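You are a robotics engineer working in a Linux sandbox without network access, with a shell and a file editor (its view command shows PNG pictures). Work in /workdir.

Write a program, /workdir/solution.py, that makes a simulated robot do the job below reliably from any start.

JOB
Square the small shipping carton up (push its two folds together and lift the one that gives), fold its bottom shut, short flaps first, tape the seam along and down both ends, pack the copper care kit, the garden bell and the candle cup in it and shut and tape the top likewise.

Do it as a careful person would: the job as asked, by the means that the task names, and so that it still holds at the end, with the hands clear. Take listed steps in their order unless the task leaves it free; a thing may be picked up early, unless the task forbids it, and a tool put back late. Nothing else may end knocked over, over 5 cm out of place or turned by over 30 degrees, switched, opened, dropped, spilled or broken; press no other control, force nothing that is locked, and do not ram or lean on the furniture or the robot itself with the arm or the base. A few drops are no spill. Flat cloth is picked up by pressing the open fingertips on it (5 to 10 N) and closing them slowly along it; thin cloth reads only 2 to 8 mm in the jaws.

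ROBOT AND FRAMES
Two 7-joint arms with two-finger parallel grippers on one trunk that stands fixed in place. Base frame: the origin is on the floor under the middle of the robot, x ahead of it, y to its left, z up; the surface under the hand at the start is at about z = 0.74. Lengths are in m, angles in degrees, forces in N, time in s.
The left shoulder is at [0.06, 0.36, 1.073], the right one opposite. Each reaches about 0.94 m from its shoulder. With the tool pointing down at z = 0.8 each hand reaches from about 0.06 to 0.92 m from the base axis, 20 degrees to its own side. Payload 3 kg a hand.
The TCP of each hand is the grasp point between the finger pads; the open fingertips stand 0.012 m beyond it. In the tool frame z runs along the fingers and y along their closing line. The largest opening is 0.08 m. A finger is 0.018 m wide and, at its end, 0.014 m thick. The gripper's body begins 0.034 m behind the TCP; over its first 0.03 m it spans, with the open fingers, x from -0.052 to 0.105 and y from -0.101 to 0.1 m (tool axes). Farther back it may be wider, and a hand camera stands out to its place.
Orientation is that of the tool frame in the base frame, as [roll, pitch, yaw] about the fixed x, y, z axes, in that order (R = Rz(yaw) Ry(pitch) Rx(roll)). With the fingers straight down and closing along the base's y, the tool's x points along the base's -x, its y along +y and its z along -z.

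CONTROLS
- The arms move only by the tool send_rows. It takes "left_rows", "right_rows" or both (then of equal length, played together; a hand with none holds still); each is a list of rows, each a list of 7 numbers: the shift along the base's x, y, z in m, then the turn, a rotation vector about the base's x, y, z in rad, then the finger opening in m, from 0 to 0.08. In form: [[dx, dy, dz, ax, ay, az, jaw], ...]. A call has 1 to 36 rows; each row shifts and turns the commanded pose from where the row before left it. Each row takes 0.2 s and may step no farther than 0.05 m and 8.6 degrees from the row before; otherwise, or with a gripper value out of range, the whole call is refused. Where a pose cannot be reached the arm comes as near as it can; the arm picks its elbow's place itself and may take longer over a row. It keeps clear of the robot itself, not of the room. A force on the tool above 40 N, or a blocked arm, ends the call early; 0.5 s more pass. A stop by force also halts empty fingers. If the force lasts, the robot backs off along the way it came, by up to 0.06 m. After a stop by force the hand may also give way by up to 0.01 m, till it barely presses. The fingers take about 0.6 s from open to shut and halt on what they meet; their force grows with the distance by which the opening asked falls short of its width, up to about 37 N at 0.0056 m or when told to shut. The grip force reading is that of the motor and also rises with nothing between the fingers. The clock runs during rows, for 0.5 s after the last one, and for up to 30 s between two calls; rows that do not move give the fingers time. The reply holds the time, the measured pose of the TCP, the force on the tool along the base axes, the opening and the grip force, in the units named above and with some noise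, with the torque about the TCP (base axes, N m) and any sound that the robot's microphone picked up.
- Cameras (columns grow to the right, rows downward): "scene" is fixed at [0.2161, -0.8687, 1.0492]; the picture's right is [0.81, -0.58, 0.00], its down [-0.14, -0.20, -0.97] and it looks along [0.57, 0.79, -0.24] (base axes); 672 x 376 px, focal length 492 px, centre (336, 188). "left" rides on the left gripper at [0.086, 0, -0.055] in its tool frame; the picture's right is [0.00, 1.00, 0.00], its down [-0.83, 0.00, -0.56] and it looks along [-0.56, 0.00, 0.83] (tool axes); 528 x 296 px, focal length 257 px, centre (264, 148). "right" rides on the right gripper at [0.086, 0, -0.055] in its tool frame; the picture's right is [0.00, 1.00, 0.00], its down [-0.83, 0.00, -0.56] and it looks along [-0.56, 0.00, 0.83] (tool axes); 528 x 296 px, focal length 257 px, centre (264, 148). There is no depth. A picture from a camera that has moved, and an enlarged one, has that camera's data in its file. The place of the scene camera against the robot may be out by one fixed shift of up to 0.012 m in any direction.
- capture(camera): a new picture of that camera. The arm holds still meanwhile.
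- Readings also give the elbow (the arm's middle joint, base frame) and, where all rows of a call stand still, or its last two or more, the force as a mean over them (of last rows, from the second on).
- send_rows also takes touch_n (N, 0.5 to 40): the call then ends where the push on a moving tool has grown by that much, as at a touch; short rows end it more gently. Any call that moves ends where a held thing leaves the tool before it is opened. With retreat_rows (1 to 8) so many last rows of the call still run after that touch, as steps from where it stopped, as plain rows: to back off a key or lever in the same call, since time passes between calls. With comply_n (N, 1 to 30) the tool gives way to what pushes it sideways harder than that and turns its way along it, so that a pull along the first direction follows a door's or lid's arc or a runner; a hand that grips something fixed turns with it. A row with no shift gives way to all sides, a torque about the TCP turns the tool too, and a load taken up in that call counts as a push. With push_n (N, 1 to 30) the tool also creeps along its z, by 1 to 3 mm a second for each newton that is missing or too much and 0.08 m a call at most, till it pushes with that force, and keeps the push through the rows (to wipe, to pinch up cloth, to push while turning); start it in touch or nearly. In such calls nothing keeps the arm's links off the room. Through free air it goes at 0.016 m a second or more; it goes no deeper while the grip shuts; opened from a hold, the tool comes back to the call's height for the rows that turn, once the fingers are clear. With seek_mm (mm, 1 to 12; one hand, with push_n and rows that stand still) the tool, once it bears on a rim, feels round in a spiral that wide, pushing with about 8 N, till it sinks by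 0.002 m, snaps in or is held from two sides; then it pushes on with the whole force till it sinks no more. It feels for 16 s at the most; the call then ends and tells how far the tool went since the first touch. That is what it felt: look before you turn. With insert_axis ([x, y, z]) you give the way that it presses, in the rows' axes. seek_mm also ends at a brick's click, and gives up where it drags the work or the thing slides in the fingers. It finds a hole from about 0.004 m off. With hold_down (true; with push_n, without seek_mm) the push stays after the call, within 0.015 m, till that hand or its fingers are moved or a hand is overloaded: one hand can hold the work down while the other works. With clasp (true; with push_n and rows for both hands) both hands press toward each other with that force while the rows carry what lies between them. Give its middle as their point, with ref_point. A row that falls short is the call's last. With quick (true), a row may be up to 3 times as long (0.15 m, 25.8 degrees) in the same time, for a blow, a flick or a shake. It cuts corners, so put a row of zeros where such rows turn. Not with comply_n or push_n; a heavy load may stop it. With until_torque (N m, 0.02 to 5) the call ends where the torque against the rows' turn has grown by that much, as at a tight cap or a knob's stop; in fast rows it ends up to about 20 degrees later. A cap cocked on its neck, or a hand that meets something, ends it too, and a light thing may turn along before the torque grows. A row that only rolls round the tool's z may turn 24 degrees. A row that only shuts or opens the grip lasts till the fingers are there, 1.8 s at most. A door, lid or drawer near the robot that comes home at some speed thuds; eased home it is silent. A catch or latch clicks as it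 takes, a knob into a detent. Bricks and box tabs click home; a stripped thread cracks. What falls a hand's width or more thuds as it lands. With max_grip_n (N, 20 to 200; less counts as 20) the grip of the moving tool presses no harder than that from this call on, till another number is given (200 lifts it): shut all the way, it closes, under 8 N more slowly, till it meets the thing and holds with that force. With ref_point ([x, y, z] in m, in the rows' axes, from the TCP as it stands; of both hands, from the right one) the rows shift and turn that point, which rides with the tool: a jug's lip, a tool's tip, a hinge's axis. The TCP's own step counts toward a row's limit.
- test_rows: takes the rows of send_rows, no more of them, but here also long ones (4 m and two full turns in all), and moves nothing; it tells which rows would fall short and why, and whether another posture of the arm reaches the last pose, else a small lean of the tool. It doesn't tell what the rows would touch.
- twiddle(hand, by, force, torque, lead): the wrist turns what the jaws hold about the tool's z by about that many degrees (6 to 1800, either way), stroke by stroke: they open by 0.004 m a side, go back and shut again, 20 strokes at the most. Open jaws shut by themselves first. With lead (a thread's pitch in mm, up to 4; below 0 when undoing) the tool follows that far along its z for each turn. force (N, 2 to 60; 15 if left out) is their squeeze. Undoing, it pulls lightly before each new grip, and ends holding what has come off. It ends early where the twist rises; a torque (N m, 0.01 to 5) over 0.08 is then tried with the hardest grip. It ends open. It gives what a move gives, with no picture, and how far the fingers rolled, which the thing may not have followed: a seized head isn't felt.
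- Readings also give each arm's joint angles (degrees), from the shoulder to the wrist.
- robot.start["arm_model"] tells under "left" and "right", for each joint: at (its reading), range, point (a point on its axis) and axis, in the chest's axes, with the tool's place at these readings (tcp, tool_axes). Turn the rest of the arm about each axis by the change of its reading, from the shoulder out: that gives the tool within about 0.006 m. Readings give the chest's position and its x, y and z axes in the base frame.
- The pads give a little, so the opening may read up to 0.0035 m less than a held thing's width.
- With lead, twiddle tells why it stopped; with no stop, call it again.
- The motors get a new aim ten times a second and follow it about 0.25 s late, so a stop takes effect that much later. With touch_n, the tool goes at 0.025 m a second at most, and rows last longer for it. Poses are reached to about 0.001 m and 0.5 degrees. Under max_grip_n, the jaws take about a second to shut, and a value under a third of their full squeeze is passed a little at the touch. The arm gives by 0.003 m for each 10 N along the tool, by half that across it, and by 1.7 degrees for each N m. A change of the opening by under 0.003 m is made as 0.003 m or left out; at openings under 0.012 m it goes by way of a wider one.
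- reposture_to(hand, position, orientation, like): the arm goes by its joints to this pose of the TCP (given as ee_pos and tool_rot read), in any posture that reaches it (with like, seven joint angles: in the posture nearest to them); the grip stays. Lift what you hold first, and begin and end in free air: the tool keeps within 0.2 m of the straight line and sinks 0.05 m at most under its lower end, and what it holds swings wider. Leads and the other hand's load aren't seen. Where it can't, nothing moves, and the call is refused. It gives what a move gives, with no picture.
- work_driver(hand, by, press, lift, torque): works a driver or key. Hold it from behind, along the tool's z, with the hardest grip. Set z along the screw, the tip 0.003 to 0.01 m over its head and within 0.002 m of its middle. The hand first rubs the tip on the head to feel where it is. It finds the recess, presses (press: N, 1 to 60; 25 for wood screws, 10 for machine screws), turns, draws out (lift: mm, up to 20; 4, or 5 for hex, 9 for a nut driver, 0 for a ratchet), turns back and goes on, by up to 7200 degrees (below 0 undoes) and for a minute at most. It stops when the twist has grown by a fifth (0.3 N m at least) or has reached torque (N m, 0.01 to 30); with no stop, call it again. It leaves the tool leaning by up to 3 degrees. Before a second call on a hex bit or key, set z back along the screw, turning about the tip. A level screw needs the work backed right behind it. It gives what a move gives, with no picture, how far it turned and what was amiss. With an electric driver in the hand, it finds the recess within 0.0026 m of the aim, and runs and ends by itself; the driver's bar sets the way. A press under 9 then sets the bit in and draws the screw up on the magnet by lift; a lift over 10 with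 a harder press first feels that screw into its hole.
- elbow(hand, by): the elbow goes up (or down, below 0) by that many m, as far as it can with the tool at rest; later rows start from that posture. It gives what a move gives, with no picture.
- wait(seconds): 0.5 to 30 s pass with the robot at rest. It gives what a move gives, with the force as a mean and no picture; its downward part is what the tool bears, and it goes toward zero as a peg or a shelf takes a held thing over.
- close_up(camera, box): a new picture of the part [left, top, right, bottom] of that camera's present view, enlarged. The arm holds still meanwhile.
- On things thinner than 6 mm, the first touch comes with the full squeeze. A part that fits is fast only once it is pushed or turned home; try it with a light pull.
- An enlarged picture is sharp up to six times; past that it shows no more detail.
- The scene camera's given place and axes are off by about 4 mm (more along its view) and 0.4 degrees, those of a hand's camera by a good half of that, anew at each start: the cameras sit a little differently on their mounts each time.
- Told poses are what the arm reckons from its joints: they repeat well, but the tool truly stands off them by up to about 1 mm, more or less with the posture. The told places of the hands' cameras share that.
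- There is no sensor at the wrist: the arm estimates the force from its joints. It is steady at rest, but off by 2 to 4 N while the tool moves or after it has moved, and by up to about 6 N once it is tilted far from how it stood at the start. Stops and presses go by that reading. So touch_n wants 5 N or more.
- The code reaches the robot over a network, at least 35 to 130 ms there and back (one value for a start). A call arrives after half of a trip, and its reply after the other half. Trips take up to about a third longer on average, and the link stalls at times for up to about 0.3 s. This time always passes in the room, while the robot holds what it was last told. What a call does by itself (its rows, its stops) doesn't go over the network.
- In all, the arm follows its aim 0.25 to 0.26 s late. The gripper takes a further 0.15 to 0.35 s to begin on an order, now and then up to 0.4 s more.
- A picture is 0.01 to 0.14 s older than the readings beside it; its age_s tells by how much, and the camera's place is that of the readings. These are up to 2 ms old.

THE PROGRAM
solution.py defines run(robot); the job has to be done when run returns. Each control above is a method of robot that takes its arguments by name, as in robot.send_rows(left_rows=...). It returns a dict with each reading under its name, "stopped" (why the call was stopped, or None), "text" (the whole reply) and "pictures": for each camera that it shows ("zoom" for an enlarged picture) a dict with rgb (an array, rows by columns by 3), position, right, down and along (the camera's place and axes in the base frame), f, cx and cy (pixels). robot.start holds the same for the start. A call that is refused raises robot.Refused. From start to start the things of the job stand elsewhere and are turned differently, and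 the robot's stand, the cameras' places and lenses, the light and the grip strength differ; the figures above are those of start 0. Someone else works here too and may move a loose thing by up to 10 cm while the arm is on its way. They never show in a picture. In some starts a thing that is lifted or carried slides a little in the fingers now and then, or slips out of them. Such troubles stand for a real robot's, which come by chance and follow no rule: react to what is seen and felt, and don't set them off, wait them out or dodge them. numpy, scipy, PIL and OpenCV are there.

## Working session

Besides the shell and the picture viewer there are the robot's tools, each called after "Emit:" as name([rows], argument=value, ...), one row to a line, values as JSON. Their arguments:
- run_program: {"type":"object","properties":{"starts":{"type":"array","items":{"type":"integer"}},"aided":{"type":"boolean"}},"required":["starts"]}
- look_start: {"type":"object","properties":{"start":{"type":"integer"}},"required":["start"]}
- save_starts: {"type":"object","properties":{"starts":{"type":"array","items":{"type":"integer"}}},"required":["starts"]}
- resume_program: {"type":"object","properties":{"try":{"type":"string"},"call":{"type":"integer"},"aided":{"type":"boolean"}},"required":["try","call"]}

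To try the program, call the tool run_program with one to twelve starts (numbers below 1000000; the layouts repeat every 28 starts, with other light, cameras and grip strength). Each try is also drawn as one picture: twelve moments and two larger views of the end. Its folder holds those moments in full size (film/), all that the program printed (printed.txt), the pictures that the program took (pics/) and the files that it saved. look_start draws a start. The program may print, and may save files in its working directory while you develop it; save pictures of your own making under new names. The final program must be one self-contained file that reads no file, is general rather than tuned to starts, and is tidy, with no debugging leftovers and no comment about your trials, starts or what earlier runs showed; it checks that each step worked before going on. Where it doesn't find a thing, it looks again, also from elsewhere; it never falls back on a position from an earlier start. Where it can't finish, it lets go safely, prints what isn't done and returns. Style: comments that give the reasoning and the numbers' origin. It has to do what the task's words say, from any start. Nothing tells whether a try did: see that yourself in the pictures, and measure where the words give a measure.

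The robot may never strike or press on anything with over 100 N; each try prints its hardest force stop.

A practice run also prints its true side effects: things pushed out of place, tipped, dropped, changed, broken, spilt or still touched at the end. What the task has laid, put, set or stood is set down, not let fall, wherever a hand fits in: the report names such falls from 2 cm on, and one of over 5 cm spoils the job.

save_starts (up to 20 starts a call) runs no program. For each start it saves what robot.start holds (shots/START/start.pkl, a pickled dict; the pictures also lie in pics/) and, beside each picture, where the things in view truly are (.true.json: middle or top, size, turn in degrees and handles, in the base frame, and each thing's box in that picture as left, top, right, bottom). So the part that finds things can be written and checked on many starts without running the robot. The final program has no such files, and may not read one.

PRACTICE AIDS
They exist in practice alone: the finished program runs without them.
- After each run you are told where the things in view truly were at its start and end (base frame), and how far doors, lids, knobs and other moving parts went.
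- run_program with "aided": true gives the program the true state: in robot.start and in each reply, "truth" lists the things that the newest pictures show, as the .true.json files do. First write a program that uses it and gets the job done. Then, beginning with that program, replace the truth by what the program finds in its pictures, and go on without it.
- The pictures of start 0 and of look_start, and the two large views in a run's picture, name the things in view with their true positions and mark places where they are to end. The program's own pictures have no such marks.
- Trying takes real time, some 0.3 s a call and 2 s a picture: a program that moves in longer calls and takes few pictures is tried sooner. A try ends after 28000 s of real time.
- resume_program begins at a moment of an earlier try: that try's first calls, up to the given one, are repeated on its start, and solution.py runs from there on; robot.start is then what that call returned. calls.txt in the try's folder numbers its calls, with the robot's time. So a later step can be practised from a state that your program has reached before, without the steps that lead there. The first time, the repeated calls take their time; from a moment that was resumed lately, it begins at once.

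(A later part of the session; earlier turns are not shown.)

```bash
cd /workdir && wc -l src/*.py && cat src/a_head.py src/b_arms.py src/c_things.py
```

```text
   84 src/a_head.py
  173 src/b_arms.py
   51 src/c_things.py
  112 src/dev.py
  603 src/e_job.py
 1023 total
"""Set up a flat shipping carton, tape its bottom, pack three things, tape its top.

The work is done at one place in front of the robot that both arms reach well:
  1. the goods are parked to the left of that place and the flat carton is slid onto it,
  2. the carton is squared into a tube and stood on its top flaps,
  3. the bottom, now uppermost, is folded (short flaps first) and taped,
  4. the box is turned over and packed, and the top is folded and taped the same way.
Things are found by fitting their known shapes to the hand cameras' pictures. Every step
looks first and checks afterwards, and is repeated if the check fails.

Lengths are in m, angles in degrees, all in the robot's base frame unless said otherwise.
"""
from collections import namedtuple

import cv2
import numpy as np
from scipy.spatial.transform import Rotation

# ---------------------------------------------------------------------------------------
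# Geometry
# ---------------------------------------------------------------------------------------
EX, EY, EZ = np.eye(3)
DOWN = np.diag([-1.0, 1.0, -1.0])   # fingers down, closing along y, camera toward the robot
TABLE = 0.74                        # height of the table top


def vec(*values):
    return np.array(values, float)


def unit(v):
    return v / np.linalg.norm(v)


def sin(degrees):
    return np.sin(np.radians(degrees))


def cos(degrees):
    return np.cos(np.radians(degrees))


def wrap(angle, period=360.0):
    """The equivalent angle that is nearest to zero."""
    return (angle + period / 2) % period - period / 2


def heading(degrees):
    return vec(cos(degrees), sin(degrees), 0)


def azimuth(v):
    return np.degrees(np.arctan2(v[1], v[0]))


def at_height(p, z):
    return vec(p[0], p[1], z)


def rot(axis, degrees):
    return Rotation.from_rotvec(unit(axis) * np.radians(degrees)).as_matrix()


def rotvec(R):
    return Rotation.from_matrix(R).as_rotvec()


def matrix(rotation_vector):
    return Rotation.from_rotvec(rotation_vector).as_matrix()


def leaning(toward, lean=0.0):
    """Tool axes with the camera on the side `toward` (an azimuth) and the fingers tilted
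    from straight down by `lean` to that side, which lifts the camera."""
    return rot(EZ, toward) @ rot(EY, -lean) @ np.diag([1.0, -1.0, -1.0])


class Trouble(Exception):
    """A step did not go as planned. It may be tried again."""


class GiveUp(Exception):
    """A step cannot be made to work."""


# ---------------------------------------------------------------------------------------
# Arms
# ---------------------------------------------------------------------------------------
Pose = namedtuple("Pose", "p R jaw", defaults=(None, None))   # None: stays as it is
HANDS = ("left", "right")
SIDE = {"left": 1, "right": -1}
OPEN = 0.08
CAMERA_AT = vec(0.086, 0, -0.055)          # hand camera, tool frame
CAMERA_ALONG = unit(vec(-0.56, 0, 0.83))
# Fingers are 18 mm wide and end 12 mm beyond the TCP, so these are the two edges of their
# ends. A tool that leans touches with one of them.
TIP_CAMERA_SIDE = vec(0.009, 0, 0.012)
TIP_FAR_SIDE = vec(-0.009, 0, 0.012)
TIP_MIDDLE = vec(0, 0, 0.012)
# The last joint spans 328 degrees. As a twist about the vertical from DOWN, the middle of
# that span is here; a hand must not be turned through the side opposite to it.
TWIST_MIDDLE = {"left": -60.0, "right": 60.0}


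def tip_pose(point, R, jaw=None, tip=TIP_CAMERA_SIDE):
    """The pose that puts an edge of the fingertips at `point`."""
    return Pose(point - R @ tip, R, jaw)


def view_pose(target, turn, slant, distance):
    """The pose from which the hand camera sees `target` in the middle of its picture,
    `slant` off the vertical, looking toward the azimuth `turn`."""
    R = rot(EZ, turn) @ rot(EY, 34.0 - slant) @ DOWN      # the camera is mounted at 34 degrees
    return Pose(target - R @ (CAMERA_ALONG * distance + CAMERA_AT), R, OPEN)


def swing_twist(hand, R):
    """Split a tool orientation into its lean (a rotation vector) and its twist."""
    axis = np.cross(-EZ, R[:, 2])
    size = np.linalg.norm(axis)
    swing = axis / max(size, 1e-9) * np.arctan2(size, -R[2, 2])
    twist = azimuth((matrix(swing).T @ R @ DOWN.T)[:, 0])
    return swing, TWIST_MIDDLE[hand] + wrap(twist - TWIST_MIDDLE[hand])


class Arms:
    """Turns absolute poses into the robot's relative rows, and failures into Trouble."""

    def __init__(self, robot):
        self.robot = robot
        self.reading = robot.start
        self.heard = ""
        self.aim = {}
        for hand in HANDS:
            self.aim[hand] = self.pose(hand)

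    def pose(self, hand):
        angles = self.reading[hand + "_tool_rot"]
        return Pose(vec(*self.reading[hand + "_ee_pos"]),
                    Rotation.from_euler("xyz", angles, degrees=True).as_matrix(),
                    self.gap(hand))

    def gap(self, hand):
        return min(max(self.reading[hand + "_finger_gap"], 0.0), OPEN)

    def force(self, hand):
        return vec(*self.reading[hand + "_ft_force"])

    def _aim_from_reading(self, hands):
        for hand in hands:
            self.aim[hand] = self.pose(hand)._replace(jaw=self.aim[hand].jaw)

    def _filled(self, pose, before):
        return Pose(*(old if new is None else new for new, old in zip(pose, before)))

    def move(self, speed=0.2, turn=35.0, touch=None, **ways):
        """Move in straight lines through `left=` and/or `right=`, each a Pose or a list
        of them (lists of equal length are played together). Speeds are in m/s and deg/s.
        With `touch` (N) the move ends at a contact; returns whether it did."""
        ways = {h: [way] if isinstance(way, Pose) else way for h, way in ways.items()}
        rows = {hand: [] for hand in ways}
        now = {hand: self.aim[hand] for hand in ways}
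        for poses in zip(*ways.values()):
            goal = {h: self._filled(pose, now[h]) for h, pose in zip(ways, poses)}
            step = {h: np.r_[goal[h].p - now[h].p, rotvec(goal[h].R @ now[h].R.T)] for h in ways}
            # A row lasts 0.2 s and may go 0.05 m and 8.6 degrees.
            count = max(max(np.linalg.norm(s[:3]) / min(0.2 * speed, 0.049),
                            np.degrees(np.linalg.norm(s[3:])) / min(0.2 * turn, 8.4))
                        for s in step.values())
            count = max(1, int(np.ceil(count - 1e-6)))
            for hand in ways:
                rows[hand] += [[*map(float, step[hand] / count), float(goal[hand].jaw)]] * count
            now = goal
        options = {} if touch is None else {"touch_n": touch}
        for first in range(0, len(next(iter(rows.values()))), 36):
            part = {hand: rows[hand][first:first + 36] for hand in ways}
            try:
                reply = self.robot.send_rows(**{h + "_rows": part[h] for h in ways}, **options)
            except self.robot.Refused as refusal:
                raise Trouble(f"a move was refused ({refusal})")
            self.reading = reply
            self.heard += "".join(line for line in reply["text"].splitlines() if "heard" in line)
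            for hand in ways:
                p, R, jaw = self.aim[hand]
                for row in part[hand]:
                    p, R, jaw = p + row[:3], matrix(row[3:6]) @ R, row[6]
                self.aim[hand] = Pose(p, R, jaw)
            if reply["stopped"] or "out of reach" in reply["text"]:
                self._aim_from_reading(ways)
                reason = reply["stopped"] or "a pose was out of reach"
                if touch is not None and "touch" in reason:
                    return True
                raise Trouble(reason)
        return False

    def _legs(self, ways):
        """Cut free-air moves into legs along which lean and twist change evenly and
        apart, so that the wrist takes the way round that its last joint allows."""
        ways = {h: [way] if isinstance(way, Pose) else way for h, way in ways.items()}
        legs = {hand: [] for hand in ways}
        now = {hand: self.aim[hand] for hand in ways}
        for poses in zip(*ways.values()):
            goal = {h: self._filled(pose, now[h]) for h, pose in zip(ways, poses)}
            ends = {h: (*swing_twist(h, now[h].R), *swing_twist(h, goal[h].R)) for h in ways}
            count = 1 + int(max(abs(e[3] - e[1]) for e in ends.values()) / 33)
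            for hand, (swing0, twist0, swing1, twist1) in ends.items():
                for t in np.arange(1, count + 1) / count:
                    lean = matrix(swing0 + t * (swing1 - swing0))
                    R = lean @ rot(EZ, twist0 + t * (twist1 - twist0)) @ DOWN
                    p = now[hand].p + t * (goal[hand].p - now[hand].p)
                    legs[hand].append(Pose(p, R, goal[hand].jaw))
            now = goal
        return legs

    def fly(self, speed=0.24, **ways):
        """Like move, but through free air. On arrival the aim is set to the measured
        pose, which clears any offset that earlier stops have left."""
        # Two rows at rest let the arm catch up with its aim before it is read.
        legs = {hand: way + way[-1:] * 2 for hand, way in self._legs(ways).items()}
        self.move(speed=speed, turn=42, **legs)
        self._aim_from_reading(ways)

    def can_fly(self, hand, way):
        rows, now = [], self.aim[hand]
        for pose in self._legs({hand: way})[hand]:
            rows.append([*map(float, np.r_[pose.p - now.p, rotvec(pose.R @ now.R.T)]), OPEN])
            now = pose
        try:
            return "every row is in reach" in self.robot.test_rows(**{hand + "_rows": rows})["text"]
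        except self.robot.Refused:
            return False

    def shifted(self, hand, by, jaw=None):
        return Pose(self.aim[hand].p + by, None, jaw)

    def grip(self, hand, jaw):
        """Open or shut the fingers and return their opening once they have come to rest."""
        self.move(**{hand: [Pose(None, None, jaw)] * 3})
        return self.gap(hand)

    def wait(self, seconds):
        self.reading = self.robot.wait(seconds=seconds)

    def take_posture(self, hand, joints):
        """The elbow drifts with every move. Bring it back, the hand staying where it is."""
        if np.abs(vec(*self.reading[hand + "_joint angles"]) - joints).max() > 8:
            try:
                self.reading = self.robot.reposture_to(
                    hand=hand, position=self.reading[hand + "_ee_pos"],
                    orientation=self.reading[hand + "_tool_rot"], like=list(joints))
            except self.robot.Refused:
                self.raise_elbow(hand)
            self._aim_from_reading([hand])

    def raise_elbow(self, hand):
        self.reading = self.robot.elbow(hand=hand, by=0.3)


# ---------------------------------------------------------------------------------------
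# The things of the job (sizes measured on them)
# ---------------------------------------------------------------------------------------
BOARD = 0.0036           # thickness of the corrugated board
HALF_LONG = 0.1118       # middle of the box to the middle of a short wall
HALF_SHORT = 0.0768      # middle of the box to the middle of a long wall
WALL = 0.111             # height of the walls
FLAP = 0.075             # hinge to free edge
FLAT_HALF = (0.185, 0.13)   # half the flat carton: fold to fold, and flap edge to flap edge


class Flat(namedtuple("Flat", "centre yaw")):
    """The flat carton. `yaw` points from the raised fold, which gives, to the other one."""


class Box(namedtuple("Box", "stance centre yaw shear flaps", defaults=(0.0, (0.0,) * 4))):
    """The squared carton. `stance` is "lying" (on a long wall), "inverted" (on its top
    flaps) or "upright". `centre` is the point of the table under its middle, `yaw` the
    direction of the long walls and `shear` how far the short walls are off square.
    `flaps` holds how far the upper flaps are bent inward: the short ones at +along and
    -along, then the long ones at +across and -across."""

    @property
    def along(self):
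        return heading(self.yaw)

    @property
    def across(self):
        return heading(self.yaw + 90)

    @property
    def hinge(self):
        """Height over the table of the upper long flaps' hinges."""
        return FLAP + WALL + 0.0005 if self.stance == "inverted" else WALL + 0.002

    def point(self, along, across, up):
        """A point in the box's own directions; `up` counts from the long flaps' hinges."""
        return self.centre + along * self.along + across * self.across + (self.hinge + up) * EZ


Good = namedtuple("Good", "name centre yaw size")   # centre on the table; size as it lies
SIZE = {"kit": (0.092, 0.050, 0.032), "bell": (0.053, 0.053, 0.051), "cup": (0.049, 0.049, 0.038)}

# The gun's frame: origin in the middle of the handle, x toward the nose, z along the
# axis of the roll (up as it lies on the table).
Gun = namedtuple("Gun", "p R")
GUN_HEIGHT = 0.029                      # of its origin, as it lies
ROLL_AT, ROLL_RADIUS = vec(0.132, 0.028, 0), 0.053
ROLLER_AT = vec(0.2368, -0.0324, 0)     # the pressure roller, 12 mm in radius
```

```bash
cd /workdir && sed -n 1,420p src/e_job.py
```

```text
# ---------------------------------------------------------------------------------------
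# The job
# ---------------------------------------------------------------------------------------
# The box stands here: within both arms' reach, with room to turn it over in front of the
# leaflet, and where the right wrist can follow the tape gun down both of its ends.
WORK = vec(0.68, -0.10, TABLE)
# The hands rest where their cameras see the box from the front left and the front right.
REST = {hand: view_pose(WORK + 0.12 * EZ, -50 * SIDE[hand], 39, 0.5) for hand in HANDS}
REST_JOINTS = {"left": (8, -5, 22, 106, 3, 74, -21), "right": (2, -17, 6, 118, 5, 75, -43)}
SURVEY = {"left": view_pose(vec(0.75, 0.12, TABLE), 0, 22, 0.57),
          "right": view_pose(vec(0.75, -0.44, TABLE), 0, 22, 0.57)}

# The gun is held by the very front of its handle: what the roller presses with is limited
# by the leverage that prises the jaws open. The camera is over the handle's rear, which
# keeps the last joint in its range from one end wall to the other. In the gun's frame:
GUN_GRIP = Pose(vec(0.062, 0, 0), leaning(180, -10))

# How the goods are held for packing and where they go. All three are stacked in the 70 mm
# strip that the top's short flaps do not sweep: the kit across the bottom, the bell and
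# the cup on it. The hand only fits into the box with its bar along the seam and its camera
# over a long wall, and the leans lift the camera over that wall.
# ahead, up: the TCP from the good's foot; across, height: the TCP in the box.
Packing = namedtuple("Packing", "ahead up lean box_lean across height")
PACKING = {"kit": Packing(0.028, 0.030, 18, 30, -0.030, 0.052),
           "bell": Packing(0.0, 0.024, 28, 28, -0.033, 0.061),
           "cup": Packing(0.0, 0.038, 6, 6, 0.022, 0.075)}
PARK_X = {"kit": 0.60, "cup": 0.69, "bell": 0.78}   # the tallest farthest from the left wrist


def block_points(low, high):
    axes = [np.linspace(a, b, 2 + int((b - a) / 0.015)) for a, b in zip(low, high)]
    return np.stack(np.meshgrid(*axes), -1).reshape(-1, 3)


# The open hand in its tool frame: fingers, bar, motor and camera.
HAND_POINTS = np.vstack([
    block_points((-0.009, 0.036, -0.034), (0.009, 0.054, 0.012)),
    block_points((-0.009, -0.054, -0.034), (0.009, -0.036, 0.012)),
    block_points((-0.024, -0.101, -0.064), (0.024, 0.101, -0.034)),
    block_points((-0.052, -0.03, -0.1), (-0.03, 0.03, -0.06)),
    block_points((0.074, -0.02, -0.086), (0.113, 0.02, -0.047))])


def distance_to(points, thing):
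    """How far points are beside or above a thing on the table (negative: inside it)."""
    local = (points - thing.centre) @ rot(EZ, thing.yaw)
    if thing.size[0] == thing.size[1]:
        beside = np.hypot(local[:, 0], local[:, 1]) - thing.size[0] / 2
    else:
        beside = (np.abs(local[:, :2]) - np.array(thing.size[:2]) / 2).max(axis=1)
    return np.maximum(beside, local[:, 2] - thing.size[2])


def clearance(pose, obstacles):
    """The least distance between the open hand and the obstacles or, for all but the
    fingers, the table."""
    points = HAND_POINTS @ pose.R.T + pose.p
    body = points[HAND_POINTS[:, 2] < -0.033]
    return min([body[:, 2].min() - TABLE] + [distance_to(points, o).min() for o in obstacles])


def stretch(pose):
    """Distance from the left shoulder to the wrist, which the arm limits to 0.715 m. The
    wrist is 0.207 m behind the TCP and 0.088 m off the tool's axis (from the arm model)."""
    to_shoulder = vec(0.06, 0.36, 1.073) - (pose.p - 0.207 * pose.R[:, 2])
    axial = to_shoulder @ pose.R[:, 2]
    return np.hypot(axial, np.linalg.norm(to_shoulder - axial * pose.R[:, 2]) - 0.088)


def strain(pose):
    """0 where the left arm reaches a pose with ease, 1 near its limits."""
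    twist = swing_twist("left", pose.R)[1]
    return max(0.0, (stretch(pose) - 0.64) / 0.055, (twist - 75) / 25, (-190 - twist) / 30)


def footprint(thing):
    corners = np.array([(x, y, 0) for x in (-0.5, 0, 0.5) for y in (-0.5, 0, 0.5)]) * thing.size
    return corners @ rot(EZ, thing.yaw).T + thing.centre


class Job:
    def __init__(self, robot):
        self.arms = Arms(robot)
        self.eyes = Eyes(robot, self.arms)
        self.table = None       # near edge (x) and left edge (y)
        self.flat = self.box = self.gun_home = None
        self.goods = {}         # those that are still on the table
        self.squaring_y = WORK[1]

    # ----- helpers ---------------------------------------------------------------------
    def rest(self, *hands):
        """Back to the resting poses; first straight up, over the highest flap."""
        hands = hands or HANDS
        self.arms.fly(**{h: [Pose(at_height(self.arms.aim[h].p, max(self.arms.aim[h].p[2], 1.06))),
                             REST[h]] for h in hands})
        for hand in hands:
            self.arms.take_posture(hand, REST_JOINTS[hand])

    def both(self, pose_of, steps, speed, touch=None):
        """Move the hands in mirror image through pose_of(hand, *step) for each step."""
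        ways = {hand: [pose_of(hand, *step) for step in steps] for hand in HANDS}
        return self.arms.move(speed=speed, turn=25, touch=touch, **ways)

    def both_fly(self, pose_of, steps):
        self.arms.fly(**{h: [pose_of(h, *s) for s in steps] for h in HANDS})

    def look_at_box(self, expected=None):
        self.box = self.eyes.find_box(self.eyes.shoot(*HANDS), expected or self.box)
        return self.box

    # ----- looking round ---------------------------------------------------------------
    def survey(self):
        self.arms.fly(**SURVEY)
        pictures = self.eyes.shoot(*HANDS)
        self.table = self.eyes.find_table(pictures)
        self.flat = self.eyes.find_flat(pictures)
        self.gun_home = self.eyes.find_gun(pictures)
        self.goods = {name: self.eyes.find_good(name, pictures) for name in SIZE}
        # While squaring, the right camera is low and reaches 0.385 m to the right of the
        # lower long wall's middle; it has to stay clear of the gun's roll.
        roll = self.gun_home.p + self.gun_home.R @ ROLL_AT
        self.squaring_y = max(WORK[1] - 0.01, roll[1] + ROLL_RADIUS + 0.385)

    # ----- goods -----------------------------------------------------------------------
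    def obstacles(self, name):
        others = [good for good in self.goods.values() if good.name != name]
        if self.box is None:
            return others
        spread = 2 * (HALF_SHORT + FLAP)
        return others + [Good("box", self.box.centre, self.box.yaw, (0.23, spread, 0.19))]

    def grasps(self, good, ahead, up, leans):
        """Ways to take a good with the left hand, the best first, as (pose, toward, lean)."""
        round_one = good.size[0] == good.size[1]
        rated = []
        for toward in np.arange(-180, 180, 15) if round_one else (good.yaw, good.yaw + 180):
            for lean in leans:
                pose = Pose(good.centre + ahead * heading(toward) + up * EZ, leaning(toward, lean), OPEN)
                room = clearance(pose, self.obstacles(good.name))
                load = max(strain(pose), strain(pose._replace(p=pose.p + 0.1 * EZ)))
                if room > 0.003 and load < 1.3:
                    cost = load + max(0.0, 0.02 - room) / 0.01 + abs(lean) / 100
                    rated.append((cost + abs(wrap(toward + 90)) / 1000, pose, toward, lean))
        return [entry[1:] for entry in sorted(rated, key=lambda entry: entry[0])]

    def packing_grasps(self, good):
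        how = PACKING[good.name]
        return self.grasps(good, how.ahead, how.up, [how.lean])

    def strip_start(self):
        """Turning the box over, the left camera comes down to 26 mm over the table up to
        0.245 m to the left of the box's middle. The goods wait beyond that."""
        return max(self.squaring_y, WORK[1]) + 0.255

    def is_parked(self, good):
        return footprint(good)[:, 1].min() > self.strip_start() - 0.008 and \
            any(strain(pose) < 0.9 for pose, _, _ in self.packing_grasps(good)[:1])

    def parking_places(self, good):
        """Free places in the strip, the best first."""
        near, left = self.table
        half = good.size[0] / 2
        rated = []
        for x in np.arange(near + 0.04, 0.81, 0.015):
            first = self.strip_start() + half
            for y in np.arange(first, max(left - half - 0.015, first) + 0.001, 0.015):
                place = good._replace(centre=vec(x, y, TABLE), yaw=-90.0)
                room = min([0.05] + [distance_to(footprint(place), o).min() for o in self.obstacles(good.name)])
                if room > 0.025:
                    cost = abs(x - PARK_X[good.name]) + 0.5 * abs(y - first - 0.02) + 10 * (0.05 - room)
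                    rated.append((cost, place))
        return [place for _, place in sorted(rated, key=lambda entry: entry[0])]

    def plan_parking(self, good):
        """A grasp and the pose in which the hand sets the good down, or None."""
        obstacles = self.obstacles(good.name)
        round_one = good.size[0] == good.size[1]
        grasps = self.grasps(good, 0.0, min(0.026, good.size[2] - 0.008), (0, 10, 20, 30, 40))
        for grasp, toward, lean in grasps[:8]:
            for place in self.parking_places(good)[:12]:
                turns = (0, -30, 30, -60, 60, -90, 90) if round_one else (wrap(-90 - toward), wrap(90 - toward))
                for turn in sorted(turns, key=abs):
                    goal = Pose(at_height(place.centre, grasp.p[2]), leaning(toward + turn, lean))
                    if strain(goal) > 1 or clearance(goal, obstacles) < 0.008:
                        continue
                    way = [Pose(p + dz * EZ, R) for (p, R, _), heights in
                           ((grasp, (0.1, 0, 0.07)), (goal, (0.07, 0, 0.1))) for dz in heights]
                    if self.arms.can_fly("left", way):
                        return grasp, goal
        return None

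    def take(self, good, grasp):
        """Close the left hand on a good, after a last look from above it."""
        arms = self.arms
        arms.fly(left=Pose(grasp.p + 0.1 * EZ, grasp.R, OPEN))
        seen = self.eyes.find_good(good.name, self.eyes.shoot("left"), good)
        shift, turn = seen.centre - good.centre, wrap(seen.yaw - good.yaw, 180)
        self.goods[good.name] = seen
        if np.linalg.norm(shift) > 0.012 or abs(turn) > 10:
            raise Trouble(f"the {good.name} is not where it was")
        grasp = Pose(seen.centre + rot(EZ, turn) @ (grasp.p - good.centre), rot(EZ, turn) @ grasp.R)
        arms.move(left=[Pose(grasp.p + 0.06 * EZ, grasp.R), grasp], speed=0.1)
        if arms.grip("left", 0.0) < 0.02:
            raise Trouble(f"the fingers missed the {good.name}")

    def look_at_goods(self):
        self.arms.fly(left=[Pose(at_height(self.arms.aim["left"].p, max(self.arms.aim["left"].p[2], 0.9))),
                            SURVEY["left"]])
        pictures = self.eyes.shoot("left")
        self.goods = {name: self.eyes.find_good(name, pictures) for name in self.goods}

    def park_goods(self):
        arms = self.arms
        for _ in range(6):
            waiting = [good for good in self.goods.values() if not self.is_parked(good)]
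            if not waiting:
                return
            for good in sorted(waiting, key=lambda g: -g.size[2]):
                plan = self.plan_parking(good)
                if plan:
                    break
            else:
                raise Trouble("no way to move the goods aside")
            grasp, goal = plan
            self.take(good, grasp)
            # 0.07 m lifts its foot over the other goods.
            arms.move(left=arms.shifted("left", 0.07 * EZ), speed=0.08)
            arms.fly(left=Pose(goal.p + 0.07 * EZ, goal.R), speed=0.15)
            arms.move(left=Pose(goal.p + 0.012 * EZ), speed=0.08)
            arms.move(left=Pose(goal.p + 0.0005 * EZ), speed=0.03)
            arms.grip("left", OPEN)
            self.look_at_goods()
        raise Trouble("the goods are still in the way")

    # ----- the flat carton -------------------------------------------------------------
    def slide_flat(self):
        """Slide the carton under the open right fingers to where it is squared."""
        arms = self.arms
        goal = vec(WORK[0], self.squaring_y - 0.075, TABLE)
        for _ in range(5):
            arms.fly(right=view_pose(self.flat.centre, 0, 22, 0.4))
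            flat = self.flat = self.eyes.find_flat(self.eyes.shoot("right"), self.flat)
            turn = wrap(90 - flat.yaw)
            if np.linalg.norm(goal - flat.centre) < 0.012 and abs(turn) < 4:
                return
            turn = np.clip(turn, -60, 60)

            def pose(t, up):
                p = flat.centre + t * (goal - flat.centre) + up * EZ
                return tip_pose(p, leaning(180 + (t - 0.5) * turn), OPEN, TIP_MIDDLE)

            arms.fly(right=[pose(0, 0.12), pose(0, 0.025)])
            # The carton is 12 mm thick; 5 mm less gives about 12 N.
            arms.move(right=pose(0, 0.007), speed=0.03)
            arms.move(right=pose(1, 0.007), speed=0.08, turn=20)
            arms.move(right=pose(1, 0.1))
            self.flat = Flat(goal, flat.yaw + turn)
        raise Trouble("the flat carton does not slide into place")

    def calibrate(self):
        centre = self.flat.centre
        self.rest()
        pictures = self.eyes.shoot(*HANDS)
        for hand in HANDS:
            for turn, slant, distance in ((10, 28, 0.30), (-100, 32, 0.36)):
                target = centre + 0.06 * EY if hand == "left" else centre
                self.arms.fly(**{hand: view_pose(target, turn * SIDE[hand], slant, distance)})
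                pictures += self.eyes.shoot(hand)
            self.rest(hand)
        self.flat = self.eyes.calibrate(pictures, self.flat)

    def square(self):
        """Push the folds together. The right one gives: it is led up and over in an arc."""
        arms, flat = self.arms, self.flat
        middle = flat.centre + 0.075 * heading(flat.yaw)       # of the lower long wall

        def tip(hand, across, up, lean=5, edge=TIP_FAR_SIDE):
            R = leaning(flat.yaw if hand == "left" else flat.yaw + 180, -lean)
            return tip_pose(middle + across * heading(flat.yaw) + up * EZ, R, 0.05, edge)

        def arc(angle, more):
            """The right fold swings on a short wall, 0.15 m, round the lower wall's edge."""
            radius = 0.15 + more
            return tip("right", -0.11 - radius * cos(angle), BOARD + radius * sin(angle))

        arms.fly(left=tip("left", 0.125, 0.08), right=tip("right", -0.275, 0.08))
        self.eyes.confirm_flat(self.eyes.shoot(*HANDS), flat)
        # The left fold lies on the table, the right one 8 mm higher. 8 mm of squeeze on
        # each side gives the friction that lifts it.
        arms.move(left=tip("left", 0.119, 0.0019), right=tip("right", -0.269, 0.0098), speed=0.08)
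        arms.move(left=tip("left", 0.102, 0.0019), right=tip("right", -0.252, 0.0098), speed=0.02)
        arms.move(left=[tip("left", across, 0.0019) for across in (0.102, 0.102, 0.106, 0.110, 0.114)],
                  right=[arc(*s) for s in ((5.5, -0.008), (10.5, -0.006), (15.5, -0.003), (20.5, -0.001), (30, 0))],
                  speed=0.04)
        # The left short wall comes up too; the left hand leans away from it.
        arms.move(left=tip("left", 0.121, 0.0025, 33, TIP_CAMERA_SIDE), speed=0.03)
        arms.move(right=[arc(*s) for s in ((45, -0.001), (60, -0.002), (75, -0.003), (90, -0.006), (97, -0.01))],
                  speed=0.08)
        arms.move(left=[tip("left", 0.15, 0.03, 33, TIP_CAMERA_SIDE), tip("left", 0.2, 0.12, 33, TIP_CAMERA_SIDE),
                        tip("left", 0.27, 0.27, 20, TIP_CAMERA_SIDE)], speed=0.1)
        # Folded card springs back by some 40 degrees, so it is held that far past square.
        arms.move(right=[arc(110, -0.006), arc(126, -0.006)], speed=0.1)
        arms.wait(20)
        arms.move(right=[arc(110, -0.003), arc(90, 0), arc(70, 0.02), arc(70, 0.1)], speed=0.12)
        self.rest()
        self.look_at_box(Box("lying", middle + 0.03 * heading(flat.yaw), flat.yaw))

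    # ----- moving the box --------------------------------------------------------------
    def turn_between_hands(self, start, axis, half, goal, steps):
        """Clasp two opposite walls with the open fingertips and roll the box about the
        line between them (azimuth `axis`), carrying the middle of that line from `start`
        to `goal` and the line itself onto y. Steps are (roll, tilt, height), where tilt
        raises the wrists over the line."""
        def pose(hand, step, gap, rise=0.0):
            roll, tilt, height = steps[step]
            share = np.clip((step % len(steps) - 1) / (len(steps) - 3), 0, 1)
            yaw = axis + share * wrap(90 - axis)
            R = rot(heading(yaw), roll) @ leaning(yaw if hand == "left" else yaw + 180, tilt - 90)
            out = SIDE[hand] * (half + gap + 0.009 * abs(sin(tilt)))
            p = start + share * (goal - start) + out * heading(yaw) + (height + rise) * EZ
            return tip_pose(p, R, 0.05, TIP_MIDDLE)

        squeeze = -0.0035      # about 8 N, which the walls bear
        self.both_fly(pose, [(0, 0.05, 0.2), (0, 0.03, 0.06)])
        self.eyes.confirm_box(self.eyes.shoot(*HANDS), self.box)
        self.both(pose, [(0, 0.015)], 0.1)
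        self.both(pose, [(0, squeeze)], 0.02)
        self.both(pose, [(step, squeeze) for step in range(1, len(steps) - 1)], 0.1)
        self.both(pose, [(-1, squeeze)], 0.04)
        self.both(pose, [(-1, 0.015)], 0.03)
        self.both(pose, [(-1, 0.025, 0.05), (-1, 0.06, 0.2)], 0.2)
        self.rest()

    def stand_up(self):
        """Stand the tube on its far end, so that the bottom flaps point up."""
        box = self.box
        up = 0.10                                   # keeps the hands' bars over the goods
        over_middle = up - (HALF_SHORT + BOARD / 2)
        start = box.centre + over_middle * np.tan(np.radians(box.shear)) * box.along
        # The corners are 0.164 m from the line between the hands.
        heights = ((0, up), (0, 0.14), (22, 0.175), (45, 0.18), (68, 0.175), (90, 0.155), (90, 0.1315))
        self.turn_between_hands(start, box.yaw, HALF_LONG + BOARD / 2, WORK + over_middle * EX,
                                [(roll - 38, 35, height) for roll, height in heights])
        self.look_at_box(Box("inverted", WORK, 90.0, -box.shear))

    def turn_over(self):
        """Roll the box over onto its taped bottom. The hands start tilted up and, being
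        upside down by then, end tilted the other way."""
        box = self.box
        steps = [(0, 35, 0.093), (0, 35, 0.13), (20, 25, 0.17), (45, 14, 0.19), (90, 0, 0.2),
                 (135, -14, 0.19), (160, -22, 0.17), (180, -28, 0.13), (180, -28, 0.098)]
        self.turn_between_hands(box.centre, box.yaw + 90, HALF_SHORT + BOARD / 2, WORK, steps)
        self.look_at_box(Box("upright", WORK, 0.0, -box.shear))

    def swivel(self, yaw):
        """Turn the standing box to `yaw` (0 or 90) by the long flap on its right or far side."""
        arms, box = self.arms, self.box
        turn = wrap(yaw - box.yaw)
        lean = np.clip(box.flaps[3], -25, 25)

        def pose(t, rise=0.0, jaw=None):
            now = box._replace(centre=box.centre + t * (WORK - box.centre), yaw=box.yaw + t * turn)
            # The flap stays as the fingers hold it; it is left leaning out, so that the
            # short flaps can swing past it.
            angle = lean + min(1.0, 3 * t) * (-6 - lean)
            p = now.point(0, -HALF_SHORT + 0.062 * sin(angle), 0.062 * cos(angle) + rise)
            return Pose(p, rot(now.along, -angle) @ leaning(now.yaw + 180), jaw)

        arms.fly(right=pose(0, 0.06, 0.05))
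        self.eyes.confirm_box(self.eyes.shoot(*HANDS), box)
        arms.move(right=pose(0), speed=0.08)
        if not 0.001 < arms.grip("right", 0.0) < 0.01:
            raise Trouble("the fingers missed the long flap")
        arms.move(right=[pose(t) for t in np.arange(1, 7) / 6], speed=0.1, turn=25)
        arms.grip("right", 0.04)
        arms.move(right=pose(1, 0.06))
        self.rest("right")
        self.look_at_box(box._replace(centre=WORK, yaw=yaw, flaps=(*box.flaps[:3], -6.0)))

    # ----- flaps -----------------------------------------------------------------------
    def fold_short_flaps(self):
        """With the seam along y, each hand pushes a short flap in and down with one finger
        and then draws it toward its wall. Bent to 160 degrees it springs back to about level."""
        box = self.box

        def pose(hand, inside, up):
            # `inside`: the pad of the inner finger from the wall. The hands are moved a
            # little away from their cameras, which must clear the near long flap.
            along = SIDE[hand] * (HALF_LONG - BOARD / 2 - inside + OPEN / 2)
            return tip_pose(box.point(along, 0.012, up - BOARD), leaning(box.yaw + 90), OPEN, TIP_MIDDLE)

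        for hold in (5, 15, 25):
            self.both_fly(pose, [(-0.035, 0.13)])
            self.eyes.confirm_box(self.eyes.shoot(*HANDS), box)
            self.both(pose, [(-0.035, 0.055)], 0.1)
            self.both(pose, [(0, 0.055), (0.02, 0.04), (0.02, 0), (0.019, -0.036)], 0.06)
            self.both(pose, [(0.011, -0.036)], 0.03)
            self.arms.wait(hold)
            self.both(pose, [(0.02, -0.036), (0.02, 0.0), (0.01, 0.06), (0.0, 0.13)], 0.06)
            self.rest()
            box = self.look_at_box(box._replace(flaps=(95.0, 95.0, *box.flaps[2:])))
            if min(box.flaps[:2]) > 88:
                return
        raise Trouble("the short flaps do not stay down")

    def at_long_flap(self, hand, inside, up, lean=45):
        """With the seam along x: both fingertips of a hand `inside` the long wall on its
        side and `up` from the hinge, the hand leaning in from outside."""
        point = self.box.point(0, SIDE[hand] * (FLAP - inside), up)
        return tip_pose(point, leaning(self.box.yaw + 90 * SIDE[hand], -lean), 0.06)

    def spread_long_flaps(self):
        """Bend the long flaps out to 120 degrees; they stay at about 60, out of the hand's way."""
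        def pose(hand, inside, up):
            return self.at_long_flap(hand, inside, up, 25)

        self.both_fly(pose, [(0, 0.13)])
        self.eyes.confirm_box(self.eyes.shoot(*HANDS), self.box)
        self.both(pose, [(0.013, 0.087), (0.026, 0.054)], 0.1)
```

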